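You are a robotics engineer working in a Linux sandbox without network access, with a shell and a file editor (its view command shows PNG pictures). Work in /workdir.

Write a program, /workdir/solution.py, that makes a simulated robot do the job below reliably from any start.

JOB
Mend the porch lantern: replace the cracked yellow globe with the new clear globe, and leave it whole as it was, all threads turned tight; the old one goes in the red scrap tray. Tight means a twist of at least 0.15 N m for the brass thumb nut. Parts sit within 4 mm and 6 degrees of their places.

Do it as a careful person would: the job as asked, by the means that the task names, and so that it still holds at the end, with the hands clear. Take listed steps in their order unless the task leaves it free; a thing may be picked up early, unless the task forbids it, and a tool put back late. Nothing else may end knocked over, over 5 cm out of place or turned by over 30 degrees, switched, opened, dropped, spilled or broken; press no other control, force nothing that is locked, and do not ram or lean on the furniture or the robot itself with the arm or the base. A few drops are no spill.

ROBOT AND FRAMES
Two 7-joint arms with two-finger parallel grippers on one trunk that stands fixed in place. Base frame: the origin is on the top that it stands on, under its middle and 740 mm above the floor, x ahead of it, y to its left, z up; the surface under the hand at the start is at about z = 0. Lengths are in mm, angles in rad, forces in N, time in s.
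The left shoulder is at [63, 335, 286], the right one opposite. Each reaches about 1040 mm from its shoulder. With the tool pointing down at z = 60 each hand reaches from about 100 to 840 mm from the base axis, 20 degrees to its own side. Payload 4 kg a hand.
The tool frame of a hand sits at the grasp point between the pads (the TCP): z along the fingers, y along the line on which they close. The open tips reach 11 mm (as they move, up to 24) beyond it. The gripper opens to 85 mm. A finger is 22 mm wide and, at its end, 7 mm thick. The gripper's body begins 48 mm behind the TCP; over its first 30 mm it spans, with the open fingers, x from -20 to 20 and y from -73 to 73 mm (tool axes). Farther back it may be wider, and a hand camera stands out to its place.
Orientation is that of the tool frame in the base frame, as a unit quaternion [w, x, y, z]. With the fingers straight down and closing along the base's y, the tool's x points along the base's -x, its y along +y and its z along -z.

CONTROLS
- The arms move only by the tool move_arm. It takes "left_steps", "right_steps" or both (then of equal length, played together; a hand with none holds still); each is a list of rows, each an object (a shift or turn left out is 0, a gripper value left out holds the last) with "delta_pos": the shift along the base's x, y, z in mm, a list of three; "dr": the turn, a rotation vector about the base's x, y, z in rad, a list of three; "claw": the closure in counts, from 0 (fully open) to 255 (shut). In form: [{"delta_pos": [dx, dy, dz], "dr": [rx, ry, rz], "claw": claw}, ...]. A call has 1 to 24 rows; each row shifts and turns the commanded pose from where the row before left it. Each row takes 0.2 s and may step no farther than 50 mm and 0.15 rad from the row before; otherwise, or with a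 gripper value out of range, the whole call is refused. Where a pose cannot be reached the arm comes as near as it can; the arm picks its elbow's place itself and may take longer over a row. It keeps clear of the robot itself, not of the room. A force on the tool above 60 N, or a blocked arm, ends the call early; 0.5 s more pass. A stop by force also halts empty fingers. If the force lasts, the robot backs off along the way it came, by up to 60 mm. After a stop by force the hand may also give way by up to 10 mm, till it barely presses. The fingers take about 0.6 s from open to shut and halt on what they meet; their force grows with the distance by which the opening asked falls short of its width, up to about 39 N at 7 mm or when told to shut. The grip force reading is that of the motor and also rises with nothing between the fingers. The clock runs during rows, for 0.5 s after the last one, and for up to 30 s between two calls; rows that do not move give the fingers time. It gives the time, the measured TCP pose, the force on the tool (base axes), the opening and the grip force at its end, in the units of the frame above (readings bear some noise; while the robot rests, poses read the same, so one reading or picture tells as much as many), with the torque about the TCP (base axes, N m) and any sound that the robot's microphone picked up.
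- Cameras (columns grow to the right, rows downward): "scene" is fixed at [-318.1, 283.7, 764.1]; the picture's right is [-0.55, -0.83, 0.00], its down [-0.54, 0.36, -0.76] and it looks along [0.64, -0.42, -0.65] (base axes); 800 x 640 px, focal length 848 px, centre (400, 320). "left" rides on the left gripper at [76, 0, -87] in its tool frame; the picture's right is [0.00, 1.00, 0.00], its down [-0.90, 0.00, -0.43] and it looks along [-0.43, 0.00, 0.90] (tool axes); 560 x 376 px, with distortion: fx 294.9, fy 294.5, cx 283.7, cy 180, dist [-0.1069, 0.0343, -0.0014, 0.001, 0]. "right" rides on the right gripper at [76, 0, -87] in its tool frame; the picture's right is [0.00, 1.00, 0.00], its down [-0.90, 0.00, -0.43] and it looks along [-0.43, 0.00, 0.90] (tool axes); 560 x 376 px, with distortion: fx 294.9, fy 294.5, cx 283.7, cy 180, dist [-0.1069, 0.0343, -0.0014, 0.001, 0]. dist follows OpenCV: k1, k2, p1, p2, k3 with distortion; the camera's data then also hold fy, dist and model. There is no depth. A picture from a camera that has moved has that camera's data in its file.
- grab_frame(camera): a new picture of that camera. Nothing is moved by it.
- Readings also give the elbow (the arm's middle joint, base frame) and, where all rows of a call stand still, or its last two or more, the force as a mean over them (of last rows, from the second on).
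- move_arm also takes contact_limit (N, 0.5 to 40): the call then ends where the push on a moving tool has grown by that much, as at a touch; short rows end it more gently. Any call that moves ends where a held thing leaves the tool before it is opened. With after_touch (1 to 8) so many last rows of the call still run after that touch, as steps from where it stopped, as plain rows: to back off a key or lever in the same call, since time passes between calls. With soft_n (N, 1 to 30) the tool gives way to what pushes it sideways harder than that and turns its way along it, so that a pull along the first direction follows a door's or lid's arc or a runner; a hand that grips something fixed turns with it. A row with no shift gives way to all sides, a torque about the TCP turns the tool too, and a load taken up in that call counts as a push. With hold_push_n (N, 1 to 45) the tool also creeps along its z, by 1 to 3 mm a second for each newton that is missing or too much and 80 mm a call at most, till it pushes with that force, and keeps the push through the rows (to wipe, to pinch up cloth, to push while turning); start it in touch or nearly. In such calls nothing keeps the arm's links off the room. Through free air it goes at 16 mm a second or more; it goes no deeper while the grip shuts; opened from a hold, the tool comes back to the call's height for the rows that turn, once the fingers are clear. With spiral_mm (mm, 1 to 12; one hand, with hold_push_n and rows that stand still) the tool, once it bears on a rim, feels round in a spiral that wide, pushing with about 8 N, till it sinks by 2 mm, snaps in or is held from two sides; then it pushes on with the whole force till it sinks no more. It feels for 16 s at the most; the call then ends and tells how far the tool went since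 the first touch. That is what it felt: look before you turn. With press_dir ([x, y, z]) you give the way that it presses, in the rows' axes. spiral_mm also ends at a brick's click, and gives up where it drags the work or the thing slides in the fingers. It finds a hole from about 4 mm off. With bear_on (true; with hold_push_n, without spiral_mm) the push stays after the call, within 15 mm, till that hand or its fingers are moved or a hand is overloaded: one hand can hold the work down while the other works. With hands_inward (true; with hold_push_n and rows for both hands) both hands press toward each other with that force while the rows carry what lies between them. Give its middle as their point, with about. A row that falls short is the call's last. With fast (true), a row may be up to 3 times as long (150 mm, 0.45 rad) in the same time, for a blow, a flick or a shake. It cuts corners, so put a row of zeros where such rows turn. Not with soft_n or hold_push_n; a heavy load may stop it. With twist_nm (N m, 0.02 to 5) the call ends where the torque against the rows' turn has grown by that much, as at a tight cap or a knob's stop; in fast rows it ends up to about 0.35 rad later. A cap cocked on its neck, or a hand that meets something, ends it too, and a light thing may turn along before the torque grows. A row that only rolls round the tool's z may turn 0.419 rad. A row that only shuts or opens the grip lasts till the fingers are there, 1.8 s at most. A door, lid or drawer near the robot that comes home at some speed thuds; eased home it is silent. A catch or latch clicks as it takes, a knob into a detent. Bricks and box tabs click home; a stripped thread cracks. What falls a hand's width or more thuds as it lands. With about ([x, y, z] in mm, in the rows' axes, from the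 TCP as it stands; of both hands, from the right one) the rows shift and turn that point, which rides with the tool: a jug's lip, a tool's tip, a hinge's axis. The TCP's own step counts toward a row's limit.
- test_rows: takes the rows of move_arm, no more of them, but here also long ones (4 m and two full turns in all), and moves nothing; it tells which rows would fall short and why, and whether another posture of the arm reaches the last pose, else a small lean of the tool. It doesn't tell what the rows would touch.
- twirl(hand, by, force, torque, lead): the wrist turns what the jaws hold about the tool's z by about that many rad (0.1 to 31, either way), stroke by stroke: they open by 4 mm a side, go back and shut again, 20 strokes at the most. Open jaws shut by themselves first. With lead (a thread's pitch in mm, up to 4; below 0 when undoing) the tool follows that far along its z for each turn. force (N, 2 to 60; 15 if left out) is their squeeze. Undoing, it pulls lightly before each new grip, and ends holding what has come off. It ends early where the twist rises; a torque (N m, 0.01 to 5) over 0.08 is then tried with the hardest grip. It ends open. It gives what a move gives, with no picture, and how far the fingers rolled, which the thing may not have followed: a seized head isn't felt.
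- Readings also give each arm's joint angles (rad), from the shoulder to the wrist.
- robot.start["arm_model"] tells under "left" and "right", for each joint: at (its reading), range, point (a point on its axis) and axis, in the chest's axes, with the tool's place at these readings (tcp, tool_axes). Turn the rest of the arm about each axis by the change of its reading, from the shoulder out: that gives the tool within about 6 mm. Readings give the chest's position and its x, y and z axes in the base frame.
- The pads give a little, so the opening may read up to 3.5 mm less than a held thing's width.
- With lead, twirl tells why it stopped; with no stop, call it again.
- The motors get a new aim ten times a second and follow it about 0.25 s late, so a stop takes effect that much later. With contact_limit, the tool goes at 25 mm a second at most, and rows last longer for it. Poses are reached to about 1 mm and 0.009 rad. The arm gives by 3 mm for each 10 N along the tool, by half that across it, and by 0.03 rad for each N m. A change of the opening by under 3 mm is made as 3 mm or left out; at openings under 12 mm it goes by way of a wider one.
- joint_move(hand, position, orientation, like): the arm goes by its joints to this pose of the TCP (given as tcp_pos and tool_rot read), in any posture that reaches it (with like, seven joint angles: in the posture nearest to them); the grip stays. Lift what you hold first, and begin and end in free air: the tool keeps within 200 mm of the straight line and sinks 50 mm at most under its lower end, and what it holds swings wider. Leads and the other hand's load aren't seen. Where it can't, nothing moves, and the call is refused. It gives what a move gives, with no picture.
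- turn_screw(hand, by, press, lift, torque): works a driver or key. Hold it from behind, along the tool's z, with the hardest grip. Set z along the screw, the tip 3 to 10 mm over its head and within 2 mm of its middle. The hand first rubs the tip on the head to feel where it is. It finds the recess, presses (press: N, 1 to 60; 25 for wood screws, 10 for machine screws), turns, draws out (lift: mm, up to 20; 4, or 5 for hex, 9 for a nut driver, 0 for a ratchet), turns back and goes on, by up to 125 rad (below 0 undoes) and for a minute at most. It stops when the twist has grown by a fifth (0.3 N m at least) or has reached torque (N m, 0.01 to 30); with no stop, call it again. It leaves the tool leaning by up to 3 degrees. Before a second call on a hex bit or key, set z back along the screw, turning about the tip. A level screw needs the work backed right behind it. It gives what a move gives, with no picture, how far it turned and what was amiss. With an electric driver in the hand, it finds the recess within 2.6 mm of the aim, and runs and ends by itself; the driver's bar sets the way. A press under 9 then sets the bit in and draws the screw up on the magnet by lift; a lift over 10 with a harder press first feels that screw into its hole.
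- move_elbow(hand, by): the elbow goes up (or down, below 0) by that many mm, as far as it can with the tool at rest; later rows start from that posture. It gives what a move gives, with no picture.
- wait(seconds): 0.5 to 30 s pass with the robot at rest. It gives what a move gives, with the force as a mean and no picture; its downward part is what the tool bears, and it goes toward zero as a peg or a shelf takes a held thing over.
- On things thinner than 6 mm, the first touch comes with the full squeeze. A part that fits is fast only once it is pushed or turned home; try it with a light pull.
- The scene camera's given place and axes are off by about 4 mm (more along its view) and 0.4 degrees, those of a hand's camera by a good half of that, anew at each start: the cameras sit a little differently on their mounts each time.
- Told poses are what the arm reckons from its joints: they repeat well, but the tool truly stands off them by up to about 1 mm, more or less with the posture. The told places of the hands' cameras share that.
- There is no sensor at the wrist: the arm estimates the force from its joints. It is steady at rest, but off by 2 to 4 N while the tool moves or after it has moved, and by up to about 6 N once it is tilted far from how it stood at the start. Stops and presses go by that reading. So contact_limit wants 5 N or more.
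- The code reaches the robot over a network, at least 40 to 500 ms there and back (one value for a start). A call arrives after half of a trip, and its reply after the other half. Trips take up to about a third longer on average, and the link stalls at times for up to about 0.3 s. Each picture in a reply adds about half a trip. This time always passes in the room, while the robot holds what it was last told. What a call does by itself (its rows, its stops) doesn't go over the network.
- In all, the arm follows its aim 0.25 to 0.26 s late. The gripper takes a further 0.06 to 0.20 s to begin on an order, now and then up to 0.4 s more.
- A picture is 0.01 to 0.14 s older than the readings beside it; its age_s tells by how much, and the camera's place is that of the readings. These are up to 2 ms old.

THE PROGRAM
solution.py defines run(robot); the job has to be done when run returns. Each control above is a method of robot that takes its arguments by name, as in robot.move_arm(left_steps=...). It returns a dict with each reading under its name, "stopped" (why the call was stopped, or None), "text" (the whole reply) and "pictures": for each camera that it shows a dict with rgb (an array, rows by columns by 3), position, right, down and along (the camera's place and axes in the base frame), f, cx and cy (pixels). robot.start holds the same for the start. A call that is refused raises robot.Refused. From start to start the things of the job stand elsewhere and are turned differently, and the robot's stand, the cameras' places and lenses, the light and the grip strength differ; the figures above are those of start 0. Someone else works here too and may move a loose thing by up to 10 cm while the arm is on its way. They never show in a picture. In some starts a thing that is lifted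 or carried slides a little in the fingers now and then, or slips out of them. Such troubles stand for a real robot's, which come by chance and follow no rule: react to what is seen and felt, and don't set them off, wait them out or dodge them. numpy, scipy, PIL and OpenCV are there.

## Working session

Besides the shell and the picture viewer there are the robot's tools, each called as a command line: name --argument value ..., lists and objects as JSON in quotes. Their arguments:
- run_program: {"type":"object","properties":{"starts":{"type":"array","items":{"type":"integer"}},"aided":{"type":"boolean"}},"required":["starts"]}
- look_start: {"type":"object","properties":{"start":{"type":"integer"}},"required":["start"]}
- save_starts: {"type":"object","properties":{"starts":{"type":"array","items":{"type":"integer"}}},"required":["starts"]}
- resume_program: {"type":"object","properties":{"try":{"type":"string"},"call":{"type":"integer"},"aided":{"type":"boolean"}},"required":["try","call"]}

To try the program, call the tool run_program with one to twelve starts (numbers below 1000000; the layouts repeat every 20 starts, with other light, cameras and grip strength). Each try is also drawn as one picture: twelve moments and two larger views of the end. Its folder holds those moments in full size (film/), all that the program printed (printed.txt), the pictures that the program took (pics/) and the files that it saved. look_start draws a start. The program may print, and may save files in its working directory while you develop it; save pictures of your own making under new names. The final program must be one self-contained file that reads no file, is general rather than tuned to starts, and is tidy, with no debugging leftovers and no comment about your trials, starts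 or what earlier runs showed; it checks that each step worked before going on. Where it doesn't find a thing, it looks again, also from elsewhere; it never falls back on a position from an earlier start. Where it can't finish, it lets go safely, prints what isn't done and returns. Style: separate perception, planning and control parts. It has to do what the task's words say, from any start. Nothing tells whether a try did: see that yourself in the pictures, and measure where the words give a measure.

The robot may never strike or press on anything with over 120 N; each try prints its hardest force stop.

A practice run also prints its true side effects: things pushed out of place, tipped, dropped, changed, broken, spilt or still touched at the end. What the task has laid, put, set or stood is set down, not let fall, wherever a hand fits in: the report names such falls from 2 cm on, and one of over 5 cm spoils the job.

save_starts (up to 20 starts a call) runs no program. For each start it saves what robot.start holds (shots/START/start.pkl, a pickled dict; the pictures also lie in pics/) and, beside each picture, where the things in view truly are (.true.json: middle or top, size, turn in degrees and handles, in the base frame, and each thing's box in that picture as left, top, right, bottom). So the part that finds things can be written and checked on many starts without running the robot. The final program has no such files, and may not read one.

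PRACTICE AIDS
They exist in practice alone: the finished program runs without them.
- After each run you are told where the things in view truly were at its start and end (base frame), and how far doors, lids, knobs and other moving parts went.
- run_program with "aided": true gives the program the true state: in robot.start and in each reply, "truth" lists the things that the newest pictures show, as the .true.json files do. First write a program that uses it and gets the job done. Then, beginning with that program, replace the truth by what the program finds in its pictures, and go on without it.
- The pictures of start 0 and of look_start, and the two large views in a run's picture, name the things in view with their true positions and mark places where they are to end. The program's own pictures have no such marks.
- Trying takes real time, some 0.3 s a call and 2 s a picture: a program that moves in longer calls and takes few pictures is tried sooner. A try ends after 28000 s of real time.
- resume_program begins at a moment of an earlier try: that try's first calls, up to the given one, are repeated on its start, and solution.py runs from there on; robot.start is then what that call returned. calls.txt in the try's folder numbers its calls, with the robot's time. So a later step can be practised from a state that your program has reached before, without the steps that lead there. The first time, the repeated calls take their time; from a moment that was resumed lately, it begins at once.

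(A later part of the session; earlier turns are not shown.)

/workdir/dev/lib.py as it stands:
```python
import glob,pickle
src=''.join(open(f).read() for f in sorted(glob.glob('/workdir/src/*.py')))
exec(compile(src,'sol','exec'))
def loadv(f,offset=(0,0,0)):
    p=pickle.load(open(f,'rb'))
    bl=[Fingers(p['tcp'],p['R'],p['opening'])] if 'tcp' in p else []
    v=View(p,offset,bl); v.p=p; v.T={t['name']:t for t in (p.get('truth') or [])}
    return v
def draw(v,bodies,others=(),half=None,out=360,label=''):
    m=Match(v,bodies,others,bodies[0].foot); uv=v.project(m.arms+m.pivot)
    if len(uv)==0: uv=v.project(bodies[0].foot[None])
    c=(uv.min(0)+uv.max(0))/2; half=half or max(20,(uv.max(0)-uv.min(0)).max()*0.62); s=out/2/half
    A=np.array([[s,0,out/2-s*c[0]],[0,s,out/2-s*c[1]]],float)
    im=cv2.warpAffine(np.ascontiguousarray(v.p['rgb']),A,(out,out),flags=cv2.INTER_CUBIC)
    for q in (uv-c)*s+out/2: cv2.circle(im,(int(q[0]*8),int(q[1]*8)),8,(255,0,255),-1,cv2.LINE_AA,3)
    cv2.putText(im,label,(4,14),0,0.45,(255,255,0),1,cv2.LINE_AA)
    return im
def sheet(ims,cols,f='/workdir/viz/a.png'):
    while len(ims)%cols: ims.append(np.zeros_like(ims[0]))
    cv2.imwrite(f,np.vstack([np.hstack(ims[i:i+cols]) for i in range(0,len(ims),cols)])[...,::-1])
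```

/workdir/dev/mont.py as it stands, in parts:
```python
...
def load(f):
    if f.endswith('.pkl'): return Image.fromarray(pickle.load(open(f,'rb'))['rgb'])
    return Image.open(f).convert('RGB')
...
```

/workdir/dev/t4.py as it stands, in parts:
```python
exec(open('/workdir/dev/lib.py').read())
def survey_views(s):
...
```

```bash
cd /workdir; ls runs/009_start41 | head -8; wc runs/009_start41/log.txt; grep -n "== DONE" runs/009_start41/log.txt; sed -n 1,75p runs/009_start41/log.txt | cut -c1-190
```

```text
calls.txt
film
film.png
log.txt
p003.pkl
p004.pkl
p005.pkl
p007.pkl
  299  2242 18901 runs/009_start41/log.txt
68:== DONE brass thumb nut None real 1434
93:== DONE hood None real 1586
118:== DONE reflector None real 1723
149:== DONE cracked globe scrap tray real 1913
181:== DONE clear globe lantern real 2183
211:== DONE reflector lantern real 2466
241:== DONE hood lantern real 2603
296:== DONE brass thumb nut lantern real 3606
#1 10s lj [280.4,470.2,475.6] h1.25 F[-0,-2,-1] T-0.18 o85.3/0 q-0.0,-0.7  
#2 20s rj [280.2,-469.9,475.9] h-1.25 F[0,1,-2] T-0.11 o85.3/0 q0.0,-0.7  
#3 Ps base[189,-52,91]/-74/0 new[312,24,38]/178/0 hood[188,-49,161]/-74/0 nut[188,-49,184]/-74/0 old[188,-49,110]/-74/0
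#4 Pl 
#5 Pr 
  search lantern [('[196.0,-51.0]', 0.6), ('[176.0,75.0]', 0.21), ('[450.0,92.0]', 0.18)]
  search scrap tray [('[297.0,154.0]', 0.64)]
  search clear globe [('[320.0,28.0]', 0.63), ('[78.0,-322.0]', 0.49), ('[40.0,-268.0]', 0.35)]
#6 33s lj [195.5,-51.4,309.9] h-0.78 F[1,0,1] T0.00 o85.3/0 q-0.0,-0.5  
#7 Pl tray[290,155,15]/-90/0
  see lantern [188.4,-46.0,0.0] 0.55 (0.59)
#8 35s lm [188.0,-45.7,250.2] h-0.79 F[1,1,-2] T0.04 o60.3/0 q-0.0,-0.5  
#9 Pl 
  see lantern [187.7,-46.3,0.0] 0.58 (0.60)
#10 Pl 
#11 46s lj [188.4,-46.0,249.8] h2.36 F[1,-0,-2] T0.02 o60.3/0 q-0.0,2.7  
#12 Pl 
  CAL [188.2,-48.2,0.0] [1.0,-1.7,-0.5]
#13 48s lm [188.0,-45.7,309.7] h2.36 F[0,-1,-2] T-0.15 o60.3/0 q-0.1,2.7  
#14 49s lj [188.1,-48.4,309.9] h2.34 F[-0,0,-2] T-0.18 o60.3/0 q-0.1,2.7  
#15 Pl 
  see lantern [188.0,-48.2,0.0] 0.56 (0.58)
#16 51s lm [188.5,-48.2,249.4] h2.34 F[-1,0,-2] T-0.05 o46.3/0 q-0.1,2.7  
#17 Pl 
  see lantern [188.3,-48.5,0.0] 0.56 (0.58)
#18 53s lm [188.5,-49.1,227.0] h2.34 F[-0,1,-0] T-0.02 o46.3/0 q-0.1,2.7  
#19 54s lm [188.5,-47.7,201.2] h2.34 F[-0,-1,-0] T0.08 o46.3/0 q-0.1,2.7 co=6.0 
#20 56s lm [187.9,-48.8,201.4] h2.34 F[-0,-0,-0] T0.08 o46.3/0 q-0.1,2.7  
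#21 57s lm [187.8,-48.8,201.3] h2.34 F[-0,-1,-0] T0.06 o26.0/27 q-0.1,2.7  
#22 66s lm [188.0,-50.0,198.7] h1.45 F[-4,1,10] T-0.14 o25.5/27 q1.0,-2.2 ho=12.0 
#23 71s lm [188.5,-48.2,201.7] h2.34 F[0,-1,-2] T-0.03 o35.6/0 q-1.7,1.7  
#24 73s lm [187.9,-48.7,201.6] h2.34 F[-1,-3,-2] T-0.07 o25.5/27 q-1.7,1.7  
#25 82s lm [188.3,-48.6,199.1] h1.45 F[-3,2,11] T-0.03 o25.5/26 q-0.2,-2.8 ho=12.0 
#26 88s lm [188.4,-48.2,201.6] h2.33 F[0,-1,-1] T-0.07 o35.6/0 q-1.7,1.7  
#27 89s lm [187.7,-48.7,201.4] h2.34 F[-2,-2,-1] T0.03 o26.0/27 q-1.7,1.7  
#28 98s lm [188.0,-48.6,198.4] h1.45 F[-2,1,13] T-0.07 o25.5/26 q-0.3,-2.8 ho=12.0 
#29 104s lm [188.8,-48.6,201.6] h2.33 F[0,-1,-2] T-0.05 o36.9/0 q-1.7,1.7  
#30 106s lm [188.0,-48.7,203.7] h2.34 F[-1,-3,-1] T-0.18 o26.0/26 q-1.7,1.7  
#31 114s lm [188.4,-49.1,200.7] h1.45 F[-3,-1,12] T-0.12 o25.5/27 q-0.2,-2.8 ho=12.0 
#32 121s lm [188.1,-48.3,202.9] h2.34 F[0,1,-1] T-0.09 o35.6/0 q-1.7,1.7  
#33 122s lm [187.8,-48.6,204.0] h2.34 F[-1,1,-1] T-0.14 o26.0/27 q-1.7,1.7  
#34 131s lm [188.4,-48.9,201.7] h1.46 F[-2,3,14] T-0.05 o25.5/27 q-0.3,-2.8 ho=12.0 
#35 137s lm [187.9,-47.8,203.7] h2.34 F[0,0,-1] T-0.08 o35.6/0 q-1.7,1.7  
#36 138s lm [187.6,-48.1,203.8] h2.34 F[-2,-2,-1] T-0.05 o26.0/27 q-1.7,1.7  
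#37 147s lm [188.5,-48.1,200.4] h1.45 F[-0,0,11] T-0.09 o25.5/27 q-0.3,-2.8 ho=12.0 
#38 153s lm [188.8,-48.4,205.3] h2.33 F[0,-0,-1] T-0.04 o36.9/0 q-1.7,1.7  
#39 154s lm [188.4,-48.6,205.1] h2.34 F[-0,-1,-1] T-0.04 o26.0/27 q-1.7,1.7  
#40 163s lm [188.3,-48.7,201.9] h1.45 F[-0,2,11] T-0.21 o25.5/27 q-0.3,-2.8 ho=12.0 
#41 169s lm [188.7,-48.2,206.1] h2.34 F[1,1,-0] T-0.09 o36.9/0 q-1.7,1.7  
#42 171s lm [188.2,-48.5,205.9] h2.34 F[-0,-1,-0] T0.00 o26.0/27 q-1.7,1.7  
#43 180s lm [188.7,-48.7,202.9] h1.46 F[-2,2,13] T0.04 o25.5/26 q-0.3,-2.8 ho=12.0 
#44 Pl hood[189,-49,161]/-74/0 nut[189,-49,190]/161/0 old[189,-49,110]/-74/0
  HOLD [0.2,-0.0,23.9] bias [-1.0,0.2,1.9]
#45 182s lm [188.1,-47.8,209.4] h1.46 F[-1,0,0] T-0.09 o25.5/27 q-0.3,-2.8  
#46 Pl nut[188,-48,197]/161/0
#47 183s lm [188.2,-47.8,217.9] h1.46 F[-1,-0,-1] T-0.15 o25.5/27 q-0.3,-2.8  
#48 185s lm [187.8,-48.0,313.2] h1.46 F[-1,-0,-1] T0.02 o25.5/27 q-0.3,-2.8  
#49 194s lj [288.4,-208.6,312.3] h-1.17 F[-1,1,-1] T-0.13 o25.5/27 q-0.0,-0.0  
#51 Pl nut[288,-208,299]/10/0
  FOLLOW False [0.2,-0.0,23.9] tilt 0 [0.64, 0.67]
#52 197s lm [288.4,-208.5,109.3] h-1.17 F[0,-1,-2] T0.00 o25.5/27 q-0.0,-0.0  
#53 202s lm [288.0,-207.6,23.8] h-1.17 F[0,-1,-1] T0.14 o25.5/26 q-0.0,-0.0 co=6.0 r10 TOUCH
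#54 203s lm [288.3,-208.1,23.8] h-1.17 F[0,-1,-2] T0.04 o45.5/0 q-0.0,-0.0  
#55 204s lm [288.7,-209.0,36.7] h-1.17 F[-1,0,-2] T-0.20 o45.5/0 q-0.0,-0.0  
#56 206s lm [288.3,-208.6,88.3] h-1.17 F[-1,0,-1] T0.10 o45.5/0 q-0.0,-0.0  
#57 Pl nut[288,-208,11]/10/0
  see brass thumb nut [288.4,-208.4,0.0] 0.65 (0.71)
== DONE brass thumb nut None real 1434
#58 208s lm [287.5,-208.1,310.4] h-1.17 F[0,-1,-3] T0.03 o45.5/0 q-0.0,-0.0  
#59 211s lj [188.5,-48.5,309.9] h-1.99 F[-2,-2,-0] T0.02 o45.5/0 q-0.0,0.7  
#61 Pl 
  see lantern [189.5,-48.9,0.0] 0.62 (0.64)
#62 213s lm [189.3,-48.6,249.9] h-1.99 F[0,-1,0] T-0.12 o64.7/0 q-0.0,0.7  
#63 Pl 
  see lantern [189.4,-47.9,0.0] 0.63 (0.64)
```

View /workdir/runs/009_start41/film.png

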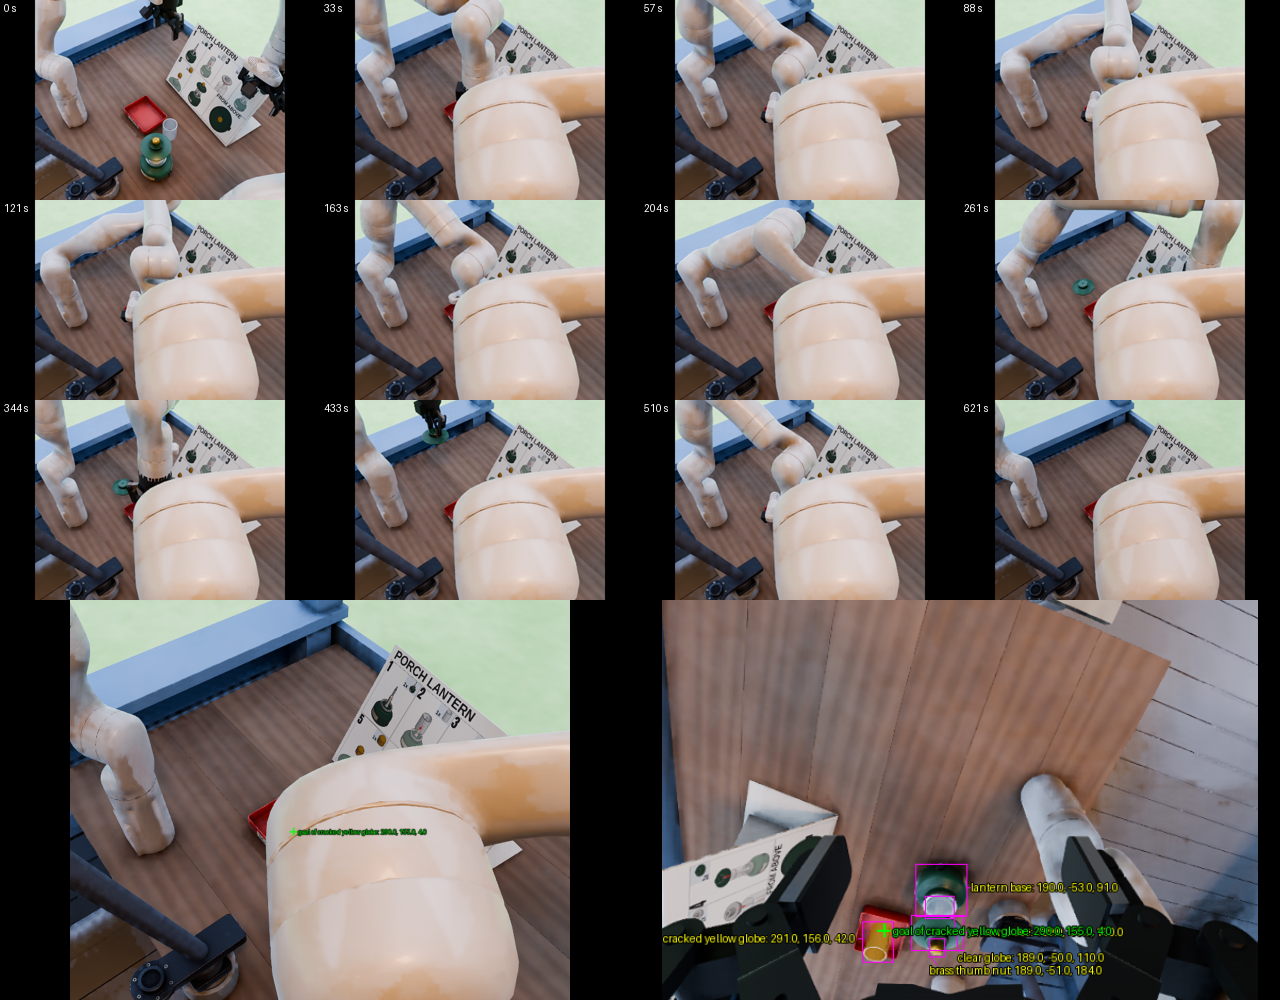

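```bash
cd /workdir && sed -n '150,299p' runs/009_start41/log.txt | cut -c1-170
```

```text
#124 322s lm [290.7,156.5,309.9] h-0.89 F[-0,-0,-2] T-0.17 o75.9/0 q0.1,0.2  
#125 325s lj [319.7,28.7,310.1] h-0.86 F[-0,-0,-1] T-0.09 o75.9/0 q-0.0,0.0  
#127 Pl 
  see clear globe [312.4,25.4,0.0] 0.80 (0.80)
#128 327s lm [312.3,25.6,135.6] h-0.86 F[-0,1,-1] T-0.03 o75.9/0 q-0.1,-0.0  
#129 Pl 
  see clear globe [312.3,25.0,0.0] 0.80 (0.81)
#130 330s lm [312.5,24.3,105.9] h-0.86 F[1,-0,-2] T0.02 o75.9/0 q-0.1,-0.0  
#131 332s lm [311.7,24.8,69.6] h-0.86 F[-0,-0,0] T-0.02 o75.9/0 q-0.0,-0.1 co=6.0 
#132 333s lm [311.8,24.6,69.9] h-0.86 F[-0,-0,0] T-0.04 o54.9/17 q-0.0,-0.1  
#133 Pl 
  HOLD [-0.0,-0.0,69.9] bias [-0.1,-0.4,0.2]
#134 335s lm [312.6,25.1,100.1] h-0.86 F[0,2,-0] T0.06 o54.9/18 q-0.0,-0.0  
#135 337s lm [312.1,24.8,355.2] h-0.86 F[0,-0,-3] T-0.06 o54.9/18 q-0.0,-0.0  
#136 344s lj [189.3,-48.6,355.3] h0.76 F[-0,-0,-3] T-0.09 o54.9/18 q0.0,-2.0  
#138 345s lm [188.9,-48.2,265.7] h0.76 F[-2,0,-1] T0.07 o54.9/18 q-0.0,-2.0  
#139 Pl new[189,-48,233]/-89/0
  FOLLOW True [1.0,-0.1,70.4] tilt -0 [0.67, 0.73]
  see lantern [189.0,-48.0,0.0] 0.72 (0.74)
#140 347s lm [188.4,-48.7,265.6] h0.76 F[-1,2,-2] T0.01 o54.9/18 q-0.0,-2.0  
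#141 352s lm [189.0,-49.0,158.1] h0.76 F[-1,-0,-0] T0.05 o54.9/18 q-0.0,-2.0 co=6.0 
#142 353s lm [188.1,-48.2,157.9] h0.76 F[-1,-0,-0] T0.08 o54.9/18 q-0.0,-2.0  
#143 354s lm [188.1,-48.3,158.0] h0.76 F[-1,-0,-0] T0.07 o54.9/18 q-0.0,-2.0  
#144 355s lm [188.9,-48.8,157.9] h0.76 F[-2,0,-1] T0.05 o54.9/18 q-0.0,-2.0  
#145 357s lm [188.4,-48.6,141.9] h0.76 F[0,0,1] T-0.03 o54.9/18 q-0.0,-2.0 co=6.0 r3 TOUCH
#146 358s lm [188.4,-48.7,141.8] h0.76 F[0,0,0] T-0.04 o75.9/0 q-0.0,-2.0  
#147 360s lm [188.5,-48.7,154.5] h0.76 F[1,0,-2] T-0.05 o75.9/0 q-0.0,-2.0  
#148 361s lm [188.3,-48.3,250.2] h0.76 F[0,-0,-1] T-0.10 o75.9/0 q-0.0,-2.0  
#149 Pl new[188,-49,110]/-89/0
  see lantern [188.9,-47.8,0.0] 0.76 (0.78)
  see clear globe [188.8,-47.8,72.0] 0.77 (0.80)
== DONE clear globe lantern real 2183
#150 363s lm [189.0,-48.6,310.3] h0.76 F[-2,1,-2] T-0.10 o75.9/0 q-0.0,-2.0  
#151 369s lj [369.6,-148.4,310.0] h-0.75 F[-1,-1,0] T0.02 o75.9/0 q-0.0,-0.3  
#153 Pl 
  see reflector [370.2,-147.9,0.0] 0.72 (0.86)
#154 372s lm [370.3,-148.1,97.3] h-0.75 F[-1,0,-1] T0.00 o46.0/0 q-0.0,-0.3  
#155 Pl 
  see reflector [369.6,-148.2,0.0] 0.88 (0.88)
#156 374s lm [370.0,-148.1,51.8] h-0.75 F[0,0,-1] T0.00 o46.0/0 q-0.0,-0.3  
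#157 375s lm [370.0,-147.9,32.9] h-0.75 F[1,0,-1] T0.06 o46.0/0 q-0.0,-0.3 co=6.0 
#158 377s lm [370.0,-148.0,33.3] h-0.75 F[1,0,-1] T0.08 o26.0/27 q-0.0,-0.3  
#159 Pl lantern reflector[370,-148,10]/-73/0
  HOLD [-0.1,0.0,33.3] bias [-0.4,-0.5,0.6]
#160 379s lm [370.0,-148.3,63.1] h-0.75 F[-1,-1,-3] T0.09 o26.0/26 q-0.0,-0.3  
#161 381s lm [369.6,-148.3,318.7] h-0.75 F[0,-1,-1] T-0.10 o26.0/27 q-0.0,-0.3  
#162 385s lj [188.8,-47.7,318.0] h-1.99 F[-0,1,-1] T0.03 o26.0/26 q0.0,0.8  
#164 386s lm [188.9,-48.6,229.2] h-1.99 F[-0,2,-2] T-0.12 o26.0/26 q-0.0,0.7  
#165 Pl lantern reflector[188,-49,205]/-145/0
  FOLLOW True [-0.3,1.2,33.9] tilt 2 [0.77, 0.85]
  see lantern [188.6,-48.5,0.0] 0.73 (0.75)
#166 388s lm [190.6,-48.6,229.3] h-2.00 t2 F[-1,0,-1] T-0.06 o26.0/27 q-0.0,0.8  
#167 390s lm [190.2,-48.4,211.9] h-2.00 t2 F[0,-0,-0] T-0.19 o26.0/27 q-0.0,0.8 co=6.0 
#168 391s lm [189.8,-48.7,196.0] h-2.00 t2 F[-1,1,-0] T0.04 o26.0/27 q0.0,0.8 co=6.0 r3 TOUCH
#169 410s lm [188.9,-49.2,174.0] h-1.99 t2 F[2,0,6] T-0.11 o26.0/27 q-0.0,0.8 ho=8.0 sp=3.5 the left tool went since the first touch: [-0.3, -0.6, 0.0]
#170 412s lm [189.1,-49.0,173.9] h-1.99 t2 F[1,-0,-2] T-0.10 o46.0/0 q-0.0,0.8  
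#171 413s lm [187.2,-47.6,182.7] h-2.00 t2 F[-1,-1,-3] T0.00 o46.0/0 q-0.0,0.8  
#172 414s lm [187.5,-47.9,249.9] h-2.00 t2 F[0,1,-1] T-0.13 o46.0/0 q-0.0,0.8  
#173 Pl base[189,-54,91]/-72/0 new[188,-50,110]/-85/0 lantern reflector[189,-51,151]/-145/0
  see lantern [188.5,-50.8,0.0] 0.73 (0.73)
  see reflector [189.0,-49.4,141.0] 0.76 (0.76)
== DONE reflector lantern real 2466
#174 416s lm [187.5,-48.3,310.2] h-2.00 t2 F[1,-1,-1] T-0.06 o46.0/0 q-0.1,0.8  
#175 421s lj [309.0,352.5,309.7] h0.09 F[-0,-1,0] T0.10 o46.0/0 q0.0,-0.0  
#177 Pl 
  see hood [310.2,352.7,0.0] 0.60 (0.62)
#178 423s lm [309.5,352.3,100.1] h0.09 F[-0,1,-1] T-0.11 o64.0/0 q0.0,0.0  
#179 Pl 
  see hood [309.6,352.3,0.0] 0.62 (0.63)
#180 425s lm [309.9,352.3,56.4] h0.09 F[-3,-1,-1] T0.04 o64.0/0 q0.0,0.0  
#181 427s lm [309.9,352.1,35.5] h0.09 F[0,1,2] T-0.04 o64.0/0 q0.0,0.0 co=6.0 
#182 428s lm [309.9,352.0,35.4] h0.09 F[0,0,2] T-0.07 o43.2/27 q0.0,0.0  
#183 Pl hood[309,352,13]/46/0
  HOLD [-0.5,-0.0,35.4] bias [-0.6,-0.7,-0.2]
#184 430s lm [309.3,352.4,65.3] h0.09 F[1,-1,-0] T-0.04 o43.2/27 q0.0,0.0  
#185 433s lm [309.3,352.2,320.3] h0.09 F[-0,0,-1] T-0.08 o43.2/26 q0.0,-0.0  
#186 437s lj [188.4,-50.9,319.8] h-1.99 F[2,0,-1] T-0.09 o43.2/27 q-0.1,0.7  
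#188 439s lm [204.2,-13.9,231.5] h-2.00 F[0,-0,-1] T0.01 o43.2/27 q-0.1,0.8  
#189 Pl hood[205,-14,209]/-74/0
  FOLLOW False [-0.5,-0.0,35.4] tilt 0 [0.7, 0.7]
  see lantern [188.9,-50.5,0.0] 0.48 (0.65)
  search lantern [('[360.0,-17.0]', 0.15)]
#190 441s lm [188.1,-50.7,231.0] h-2.00 F[-0,-0,-2] T-0.04 o43.2/27 q-0.0,0.7  
#191 443s lm [188.3,-50.6,201.3] h-2.00 F[-1,0,1] T-0.10 o43.2/26 q-0.0,0.7 co=6.0 
#192 445s lm [188.4,-50.9,183.3] h-2.00 F[-0,0,1] T0.01 o43.2/26 q-0.1,0.7 co=6.0 r3 TOUCH
#193 446s lm [188.5,-50.9,183.2] h-2.00 F[-0,0,1] T0.00 o64.5/0 q-0.1,0.7  
#194 448s lm [188.5,-51.0,195.6] h-2.00 F[1,0,-2] T-0.10 o64.5/0 q-0.1,0.7  
#195 449s lm [189.2,-50.6,250.5] h-2.00 F[-1,0,-2] T-0.06 o64.5/0 q-0.1,0.7  
#196 Pl hood[189,-50,161]/-73/0
  see lantern [189.3,-49.7,0.0] 0.65 (0.66)
  see hood [189.4,-49.5,148.0] 0.67 (0.68)
== DONE hood lantern real 2603
#197 451s lm [188.9,-50.9,310.8] h-2.00 F[-1,1,-1] T-0.10 o64.5/0 q-0.1,0.7  
#198 454s lj [288.4,-208.6,310.4] h-1.17 F[0,-0,-1] T-0.13 o64.5/0 q0.0,0.0  
#200 Pl 
  see brass thumb nut [288.7,-206.8,0.0] 0.71 (0.73)
#201 457s lm [289.4,-208.0,92.6] h-1.17 F[-2,1,0] T0.02 o46.3/0 q-0.0,-0.0  
#202 Pl 
  see brass thumb nut [288.7,-208.2,0.0] 0.64 (0.69)
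#203 458s lm [288.6,-207.8,53.9] h-1.17 F[1,-2,-1] T-0.03 o46.3/0 q-0.0,-0.0  
#204 460s lm [289.1,-207.5,27.1] h-1.17 F[1,0,1] T-0.14 o46.3/0 q-0.0,-0.0 co=6.0 
#205 461s lm [288.9,-208.1,27.8] h-1.17 F[1,0,1] T-0.14 o46.3/0 q-0.0,-0.0  
#206 463s lm [288.6,-208.4,27.7] h-1.17 F[1,-0,0] T-0.12 o25.5/27 q-0.0,-0.0  
#207 Pl nut[289,-208,11]/10/0
  HOLD [-0.1,-0.0,27.7] bias [-0.1,-0.8,-0.0]
#208 464s lm [289.1,-208.5,57.9] h-1.17 F[-1,-0,-2] T-0.22 o25.5/27 q-0.0,-0.0  
#209 466s lm [288.9,-207.6,313.2] h-1.17 F[-0,0,-2] T-0.08 o25.5/26 q-0.0,-0.0  
#210 475s lj [189.5,-49.9,312.6] h1.45 F[-1,-2,-2] T0.05 o25.5/27 q-0.0,-2.7  
#211 476s lm [188.8,-49.4,222.8] h1.45 F[-1,-0,-1] T-0.11 o25.5/27 q-0.0,-2.7  
#212 Pl nut[189,-50,207]/160/0
  FOLLOW False [-0.1,-0.0,27.7] tilt -0 [0.66, 0.69]
  see lantern [188.8,-49.7,0.0] 0.63 (0.64)
#213 478s lm [188.7,-49.5,224.3] h1.45 F[-1,-0,-1] T-0.11 o25.5/27 q-0.0,-2.7  
#214 479s lm [188.9,-50.1,213.8] h1.45 F[-1,1,-1] T-0.01 o25.5/27 q-0.0,-2.7 co=6.0 
#215 480s lm [188.8,-49.9,213.8] h1.45 F[-1,1,-1] T-0.02 o25.5/27 q-0.0,-2.7  
#216 482s lm [188.7,-50.2,206.6] h1.45 F[-1,1,0] T-0.03 o25.5/27 q-0.0,-2.7 co=6.0 r2 TOUCH
#217 493s lm [188.6,-50.4,204.3] h2.34 F[-1,3,9] T-0.15 o25.5/27 q-1.3,2.0 ho=12.0 tw=0.3 
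#218 499s lm [189.1,-49.7,206.4] h1.46 F[-0,-2,-1] T0.06 o35.6/0 q1.5,-1.9  
#219 500s lm [188.6,-49.1,204.8] h1.46 F[-0,-0,-2] T-0.10 o25.5/27 q1.5,-1.9  
#220 510s lm [188.0,-49.9,201.4] h2.34 F[-3,3,13] T0.03 o25.5/27 q-0.1,2.7 ho=12.0 tw=0.3 
#221 516s lm [188.8,-49.8,203.5] h1.45 F[0,0,1] T-0.03 o35.6/0 q1.5,-1.9  
#222 518s lm [188.7,-49.7,204.6] h1.45 F[-0,-0,1] T-0.05 o26.0/27 q1.5,-1.9  
#223 527s lm [188.0,-49.7,200.6] h2.34 F[-2,2,10] T0.03 o25.5/27 q-0.1,2.7 ho=12.0 tw=0.3 
#224 533s lm [189.1,-49.4,204.1] h1.46 F[0,-0,-1] T-0.06 o35.6/0 q1.5,-1.9  
#225 534s lm [188.8,-49.4,204.1] h1.46 F[-1,0,-1] T-0.04 o26.0/27 q1.5,-1.9  
#226 544s lm [188.2,-50.2,199.0] h2.34 F[-4,4,11] T-0.01 o25.5/26 q-0.1,2.7 ho=12.0 tw=0.3 
#227 550s lm [189.1,-49.6,203.1] h1.46 F[-0,1,-2] T-0.09 o35.6/0 q1.5,-1.9  
#228 552s lm [188.8,-49.4,203.1] h1.45 F[-1,1,1] T0.02 o26.0/27 q1.5,-1.9  
#229 560s lm [188.2,-50.2,198.9] h2.34 F[-2,2,11] T-0.04 o25.5/26 q-0.0,2.7 ho=12.0 tw=0.3 
#230 567s lm [188.7,-49.5,202.0] h1.45 F[-1,1,1] T-0.03 o35.6/0 q1.5,-1.9  
#231 568s lm [188.6,-49.5,202.1] h1.45 F[-1,1,1] T-0.02 o26.0/27 q1.5,-1.9  
#232 577s lm [188.4,-50.1,197.8] h2.34 F[-3,1,13] T0.11 o25.5/27 q-0.1,2.7 ho=12.0 tw=0.3 
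#233 583s lm [188.5,-49.9,201.0] h1.45 F[0,0,0] T-0.02 o35.6/0 q1.5,-1.9  
#234 585s lm [188.6,-50.0,200.9] h1.45 F[-0,0,1] T0.03 o26.0/27 q1.5,-1.9  
#235 594s lm [188.3,-50.1,197.4] h2.34 F[-2,1,8] T0.08 o25.5/26 q-0.1,2.7 ho=12.0 tw=0.3 
#236 600s lm [188.6,-50.0,200.9] h1.46 F[0,-0,-1] T-0.08 o35.9/0 q1.5,-1.9  
#237 601s lm [188.9,-49.8,199.8] h1.45 F[0,0,-1] T-0.07 o26.0/27 q1.5,-1.9  
#238 604s lm [188.6,-50.4,196.7] h0.35 F[1,2,2] T-0.32 o25.2/27 q1.1,-1.0 ho=12.0 tw=0.3 r4 TWIST
#239 606s lm [188.9,-50.1,201.8] h0.36 F[0,-0,-0] T-0.15 o36.9/0 q1.2,-1.1  
#240 607s lm [188.5,-50.5,200.6] h0.36 F[0,-0,2] T-0.22 o25.5/26 q1.2,-1.0  
#241 608s lm [188.6,-50.6,199.9] h0.33 F[-0,-1,1] T-0.23 o25.5/26 q1.1,-1.0 ho=12.0 tw=0.3 r3 TWIST
#242 610s lm [188.5,-50.5,199.8] h0.33 F[-0,-1,2] T-0.13 o45.5/0 q1.1,-1.0  
#243 611s lm [188.4,-50.7,251.3] h0.33 F[0,0,0] T-0.11 o45.5/0 q1.2,-1.1  
#244 Pl base[190,-53,91]/-71/0 new[189,-50,110]/-84/0 hood[189,-50,160]/-75/0 nut[189,-51,184]/155/0
  see lantern [189.0,-49.5,0.0] 0.60 (0.63)
  see brass thumb nut [188.9,-50.0,173.0] 0.71 (0.73)
== DONE brass thumb nut lantern real 3606
!! The lantern is mended.
#245 613s lm [188.6,-49.8,355.2] h0.33 F[-1,-0,-2] T-0.15 o45.5/0 q1.3,-1.2  
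#246 621s lj [279.8,469.8,475.8] h1.25 F[-1,-1,0] T-0.03 o45.5/0 q0.1,-0.7  
```

```bash
cd /workdir && for s in 6 12; do echo "--- $s"; grep -B9 -A50 EXTRA runs/009_start$s/log.txt | grep -E "TWIST|SCREW|Pl|Pr|w \[|ho=" | cut -c1-150; done; cat runs/009_start41/printed.txt | tail -5; ls runs/009_start41 | grep -v pkl
```

```text
--- 6
#274 Pl base[331,39,91]/-114/0 new[331,42,110]/36/0 hood[333,42,160]/179/0 nut[333,42,184]/178/0
#278 Pl 
#280 Pl 
#284 750s rw [280.2,-470.2,475.7] h-1.25 F[0,1,0] T-0.11 o64.1/0 q0.0,-0.7 se=1 
#285 752s lm [333.8,42.2,200.7] h0.18 F[-1,1,0] T0.08 o25.5/42 q-0.0,-1.0 ho=25 tw=0.2 r2 TWIST
SCREW 0.2 (0.009649495819227305, True)
#286 754s rw [280.2,-470.2,475.7] h-1.25 F[0,1,1] T-0.12 o64.1/0 q0.0,-0.7 se=1 
#287 Pl base[331,39,91]/-113/0 hood[333,43,160]/180/0
#291 760s rw [280.2,-470.2,475.7] h-1.25 F[0,1,0] T-0.12 o64.1/0 q0.0,-0.7 se=1 
#292 762s lm [333.9,42.4,200.1] h0.16 F[-0,1,1] T0.13 o25.5/42 q-0.0,-1.0 ho=25 tw=0.3 r3 TWIST
SCREW 0.3 (0.02408189561709212, True)
#293 764s rw [280.2,-470.2,475.7] h-1.25 F[0,1,0] T-0.12 o64.1/0 q0.0,-0.7 se=1 
#294 Pl base[331,40,91]/-113/0 hood[333,43,160]/-180/0 nut[333,42,184]/177/0
#298 770s rw [280.2,-470.2,475.7] h-1.25 F[0,1,1] T-0.12 o64.1/0 q0.0,-0.7 se=1 
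#299 773s lm [334.2,42.2,197.0] h-0.05 F[-1,2,1] T-0.07 o26.1/42 q-0.1,-0.8 ho=25 tw=0.45 r7 TWIST
SCREW 0.45 (0.2081386872992111, True)
#300 775s rw [280.2,-470.2,475.7] h-1.25 F[0,1,1] T-0.12 o64.1/0 q0.0,-0.7 se=1 
#301 Pl hood[333,43,161]/-180/0 nut[333,42,184]/174/0
#305 782s rw [280.2,-470.2,475.7] h-1.25 F[0,1,1] T-0.11 o64.1/0 q0.0,-0.7 se=1 
#306 786s lm [335.1,41.4,196.8] h-0.38 F[1,1,2] T0.14 o25.5/42 q-0.1,-0.5 ho=25 tw=0.6 r10 TWIST
SCREW 0.6 (0.33221673015831393, True)
#307 788s rw [280.2,-470.2,475.7] h-1.25 F[0,1,1] T-0.11 o64.1/0 q0.0,-0.7 se=1 
#308 Pl new[331,43,110]/36/0
#312 795s rw [280.2,-470.2,475.7] h-1.25 F[0,1,1] T-0.10 o64.1/0 q0.0,-0.7 se=1 
#313 798s lm [334.8,40.8,197.0] h-0.77 F[-3,6,26] T0.15 o25.5/41 q-0.2,-0.1 ho=25 tw=0.8 
SCREW 0.8 (0.39999999999999974, False)
#314 800s rw [280.1,-470.2,475.8] h-1.25 F[0,1,0] T-0.10 o64.1/0 q0.0,-0.7 se=1 
#315 Pl base[332,40,91]/-113/0 new[331,42,110]/36/0 nut[333,42,184]/173/0
#319 807s rw [280.2,-470.2,475.7] h-1.25 F[0,1,1] T-0.10 o64.1/0 q0.0,-0.7 se=1 
--- 12
#328 Pr base[330,-171,91]/-84/0 hood[330,-167,160]/-71/0 nut[330,-168,184]/-158/0
#332 Pr 
#334 Pr 
#338 772s rw [329.1,-167.5,200.4] h1.55 F[-2,-0,-1] T-0.03 o25.6/43 q-0.1,1.0 se=1 
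#339 773s rm [329.0,-167.7,200.0] h1.54 F[-0,-0,-1] T-0.17 o26.0/42 q-0.1,1.0 ho=25 tw=0.2 r2 TWIST
SCREW 0.2 (0.004385498666288179, True)
#340 774s rw [329.0,-167.7,200.0] h1.54 F[0,-1,-1] T-0.09 o25.6/43 q-0.1,1.0 se=1 
#341 Pr lantern reflector[330,-167,151]/-86/0
#345 780s rw [329.2,-167.5,201.1] h1.54 F[-1,-2,-1] T0.06 o25.6/42 q-0.1,1.0 se=1 
#346 782s rm [329.0,-166.9,196.0] h1.37 F[-1,-2,-1] T-0.09 o26.0/43 q-0.1,0.8 ho=25 tw=0.3 r6 TWIST
SCREW 0.3 (0.16581571864738703, True)
#347 784s rw [329.0,-166.9,196.0] h1.37 F[-1,-2,-1] T-0.06 o26.0/43 q-0.1,0.8 se=1 
#348 Pr base[330,-171,91]/-83/0 new[329,-167,110]/59/0 hood[330,-167,160]/-70/0 nut[329,-168,184]/-158/0 lantern reflector[329,-167,151]/-85/0
#352 789s rw [329.2,-166.6,200.6] h1.38 F[-3,0,-3] T0.04 o26.0/43 q-0.1,0.8 se=1 
#353 792s rm [329.8,-165.9,196.0] h1.13 F[-3,-1,-1] T0.08 o25.6/43 q-0.0,0.6 ho=25 tw=0.45 r8 TWIST
SCREW 0.45 (0.24217925902329568, True)
#354 793s rw [329.8,-165.9,196.0] h1.13 F[-2,-1,-1] T0.03 o25.6/43 q-0.0,0.6 se=1 
#355 Pr new[329,-168,110]/59/0 hood[330,-167,161]/-70/0 nut[329,-168,184]/-160/0 lantern reflector[329,-168,151]/-85/0
#359 799s rw [329.7,-166.3,200.0] h1.13 F[-2,0,-0] T0.04 o25.6/43 q-0.0,0.6 se=1 
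#360 803s rm [332.2,-164.7,196.0] h0.75 F[-4,-2,26] T0.24 o25.6/43 q0.0,0.2 ho=25 tw=0.6 
SCREW 0.6 (0.4000000000000002, False)
#361 804s rw [332.2,-164.7,196.0] h0.74 F[-3,-2,25] T0.12 o25.6/43 q0.0,0.2 se=1 
#362 Pr nut[329,-168,184]/-161/0 lantern reflector[330,-168,151]/-85/0
#366 810s rw [328.9,-168.1,200.9] h0.73 F[-1,1,-2] T0.05 o25.6/43 q0.0,0.2 se=1 
#367 813s rm [332.2,-166.8,195.8] h0.35 F[-2,-0,25] T0.22 o26.0/43 q0.1,-0.2 ho=25 tw=0.8 
SCREW 0.8 (0.39999999999999974, False)
#368 815s rw [332.2,-166.8,195.8] h0.35 F[-2,-0,24] T0.11 o26.0/43 q0.1,-0.2 se=1 
#369 Pr 
#373 821s rw [329.0,-167.8,200.4] h0.34 F[0,-2,-1] T0.02 o26.0/42 q0.1,-0.2 se=1 
The lantern is mended.
calls.txt
film
film.png
log.txt
pics
printed.txt
solution.py
```

```bash
cd /workdir && L=runs/009_start6/log.txt; n=$(grep -n "did not close" $L | cut -d: -f1); grep -n "== DONE\|^!!" $L; sed -n "$((n-22)),$((n+62))p" $L | grep -v "lm \[" | cut -c1-200;  sed -n "$((n-5)),$((n))p" $L | cut -c1-200
```

```text
67:== DONE brass thumb nut None real 1459
92:== DONE hood None real 1654
117:== DONE reflector None real 1796
160:== DONE cracked globe scrap tray real 2196
189:== DONE clear globe lantern real 2373
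202:!! Trying again: the fingers did not close on the reflector.
247:!! Trying again: the reflector does not stay where it is seen.
257:== DONE reflector lantern real 2633
287:== DONE hood lantern real 2823
338:== DONE brass thumb nut lantern real 3819
339:!! The lantern is mended.
#148 409s rm [329.5,42.9,270.9] h2.69 t1 F[-0,-0,0] T-0.16 o55.7/24 q0.0,1.7  
#149 415s rm [328.6,42.6,163.3] h2.69 t1 F[-0,0,1] T0.14 o55.7/24 q-0.0,1.7 co=6.0 
#150 417s rm [329.1,43.1,149.3] h2.69 t1 F[0,-0,1] T-0.08 o55.7/23 q-0.0,1.7 co=6.0 r3 TOUCH
#151 418s rm [329.2,43.1,149.3] h2.69 t1 F[0,-0,1] T-0.08 o75.7/0 q-0.0,1.7  
#152 420s rm [328.9,42.7,162.0] h2.69 t1 F[-1,-1,-0] T-0.25 o75.7/0 q-0.0,1.7  
#153 421s rm [329.2,42.5,250.8] h2.69 t1 F[-0,-0,0] T-0.10 o75.7/0 q-0.0,1.7  
#154 Pr new[331,43,110]/36/0
  see lantern [331.1,41.2,0.0] 0.79 (0.82)
  see clear globe [330.9,41.2,72.0] 0.80 (0.83)
== DONE clear globe lantern real 2373
#155 424s rm [328.7,42.8,354.5] h2.69 t1 F[0,1,0] T-0.03 o75.7/0 q-0.0,1.7  
#156 432s rj [279.8,-470.4,475.8] h-1.25 F[1,-0,1] T0.03 o75.7/0 q0.0,-0.7  
#157 435s lj [432.8,381.7,309.6] h0.14 F[-0,1,1] T0.01 o46.4/0 q-0.0,-0.0  
#159 Pl 
  see reflector [433.5,382.3,0.0] 0.65 (0.83)
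#161 Pl 
  see reflector [432.2,382.2,0.0] 0.55 (0.83)
!! Trying again: the fingers did not close on the reflector.
#169 454s lj [432.6,382.5,309.4] h0.14 F[0,1,-0] T-0.16 o46.4/0 q0.0,0.0  
#171 Pl lantern reflector[494,401,10]/-30/0
  see reflector [495.1,400.7,0.0] 0.84 (0.84)
#172 457s lj [495.5,400.8,309.9] h0.41 F[-0,1,1] T0.01 o46.4/0 q0.0,-0.2  
#174 Pl 
  see reflector [495.4,401.1,0.0] 0.48 (0.83)
  search reflector [('[495.0,401.0]', 0.48), ('[511.0,242.0]', 0.36)]
#176 Pl 
  see reflector [494.1,400.7,0.0] 0.24 (0.84)
  search reflector [('[510.0,248.0]', 0.28)]
#178 466s lj [279.3,469.6,476.1] h1.25 F[0,1,-1] T-0.08 o46.4/0 q0.0,-0.7  
#179 Ps 
#180 Pl 
#181 Pr 
  search reflector [('[496.0,405.0]', 0.89), ('[79.0,-341.0]', 0.45), ('[26.0,-340.0]', 0.45)]
#182 473s lj [496.7,404.2,309.0] h0.42 F[0,2,-0] T-0.01 o46.4/0 q-0.0,-0.2  
#184 Pl 
  see reflector [495.3,401.2,0.0] 0.41 (0.82)
  search reflector [('[495.0,401.0]', 0.41), ('[510.0,241.0]', 0.35)]
#186 478s lj [279.6,470.0,475.7] h1.25 F[-0,1,0] T-0.08 o46.4/0 q0.0,-0.7  
#187 Ps 
#188 Pl 
#189 Pr 
  search reflector [('[496.0,405.0]', 0.89), ('[82.0,-324.0]', 0.45), ('[25.0,-340.0]', 0.42)]
#190 485s lj [496.4,404.3,309.8] h0.42 F[-1,1,1] T0.06 o46.4/0 q0.0,-0.2  
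#192 Pl 
  see reflector [495.3,401.2,0.0] 0.41 (0.83)
  search reflector [('[495.0,401.0]', 0.41), ('[511.0,242.0]', 0.36)]
#194 490s lj [279.9,469.5,475.5] h1.25 F[1,0,-0] T-0.04 o46.4/0 q0.0,-0.7  
#195 Ps 
#196 Pl 
#197 Pr 
  search reflector [('[496.0,405.0]', 0.89), ('[26.0,-340.0]', 0.44), ('[83.0,-324.0]', 0.43)]
#198 498s lj [495.8,405.0,310.0] h0.42 F[-0,-0,0] T-0.01 o46.4/0 q-0.0,-0.2  
#200 Pl 
  see reflector [495.0,401.1,0.0] 0.41 (0.83)
  search reflector [('[495.0,401.0]', 0.41), ('[511.0,241.0]', 0.35)]
!! Trying again: the reflector does not stay where it is seen.
#202 504s lj [330.2,41.3,310.3] h-0.81 F[-0,0,1] T0.02 o46.4/0 q-0.0,-0.0  
#203 Pl 
  see lantern [333.5,40.8,0.0] 0.66 (0.71)
#205 Pl 
  see lantern [333.8,41.4,0.0] 0.61 (0.65)
#206 Pl 
  see reflector [334.9,39.9,141.0] 0.60 (0.66)
== DONE reflector lantern real 2633
#208 515s lj [280.2,469.8,476.0] h1.25 F[0,0,0] T-0.11 o60.3/0 q0.0,-0.7  
#209 518s rj [394.3,-199.0,310.2] h0.12 F[0,-1,1] T0.00 o75.7/0 q-0.0,-0.3  
#211 Pr 
  see hood [394.8,-200.3,0.0] 0.66 (0.73)
#212 522s rm [393.7,-200.5,99.8] h0.13 F[0,0,1] T-0.09 o64.4/0 q-0.0,-0.2  
#213 Pr 
  see reflector [432.2,382.2,0.0] 0.55 (0.83)
#162 441s lm [432.2,381.6,51.7] h0.14 F[-1,2,1] T0.19 o46.4/0 q0.0,0.0  
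#163 442s lm [431.3,381.8,32.6] h0.14 F[1,1,1] T0.10 o46.4/0 q0.0,0.0 co=6.0 
#164 444s lm [432.4,382.5,32.9] h0.14 F[1,1,1] T0.01 o46.4/0 q0.0,0.0  
#165 445s lm [432.3,382.5,32.8] h0.14 F[1,1,1] T0.01 o0.0/34 q0.0,0.0  
!! Trying again: the fingers did not close on the reflector.
```

```bash
cd /workdir && cat > dev/pv.py <<'E'
import sys; exec(open('/workdir/dev/lib.py').read())
ims=[]
for a in sys.argv[2:]:
    d,n=a.split(':'); f=glob.glob('/workdir/runs/%s/p%03d.pkl'%(d.replace('/','_start'),int(n)))[0]
    im=pickle.load(open(f,'rb'))['rgb']; im=cv2.resize(im,(560,376),interpolation=cv2.INTER_AREA) if im.shape[0]!=376 else im.copy()
    cv2.putText(im,a,(4,14),0,0.5,(255,255,0),1,cv2.LINE_AA); ims.append(im)
sheet(ims,int(sys.argv[1]))
E
python3 dev/pv.py 3 009/6:171 009/6:176 009/6:184 009/6:206 009/6:154 009/41:173
```

```text
(no output)
```

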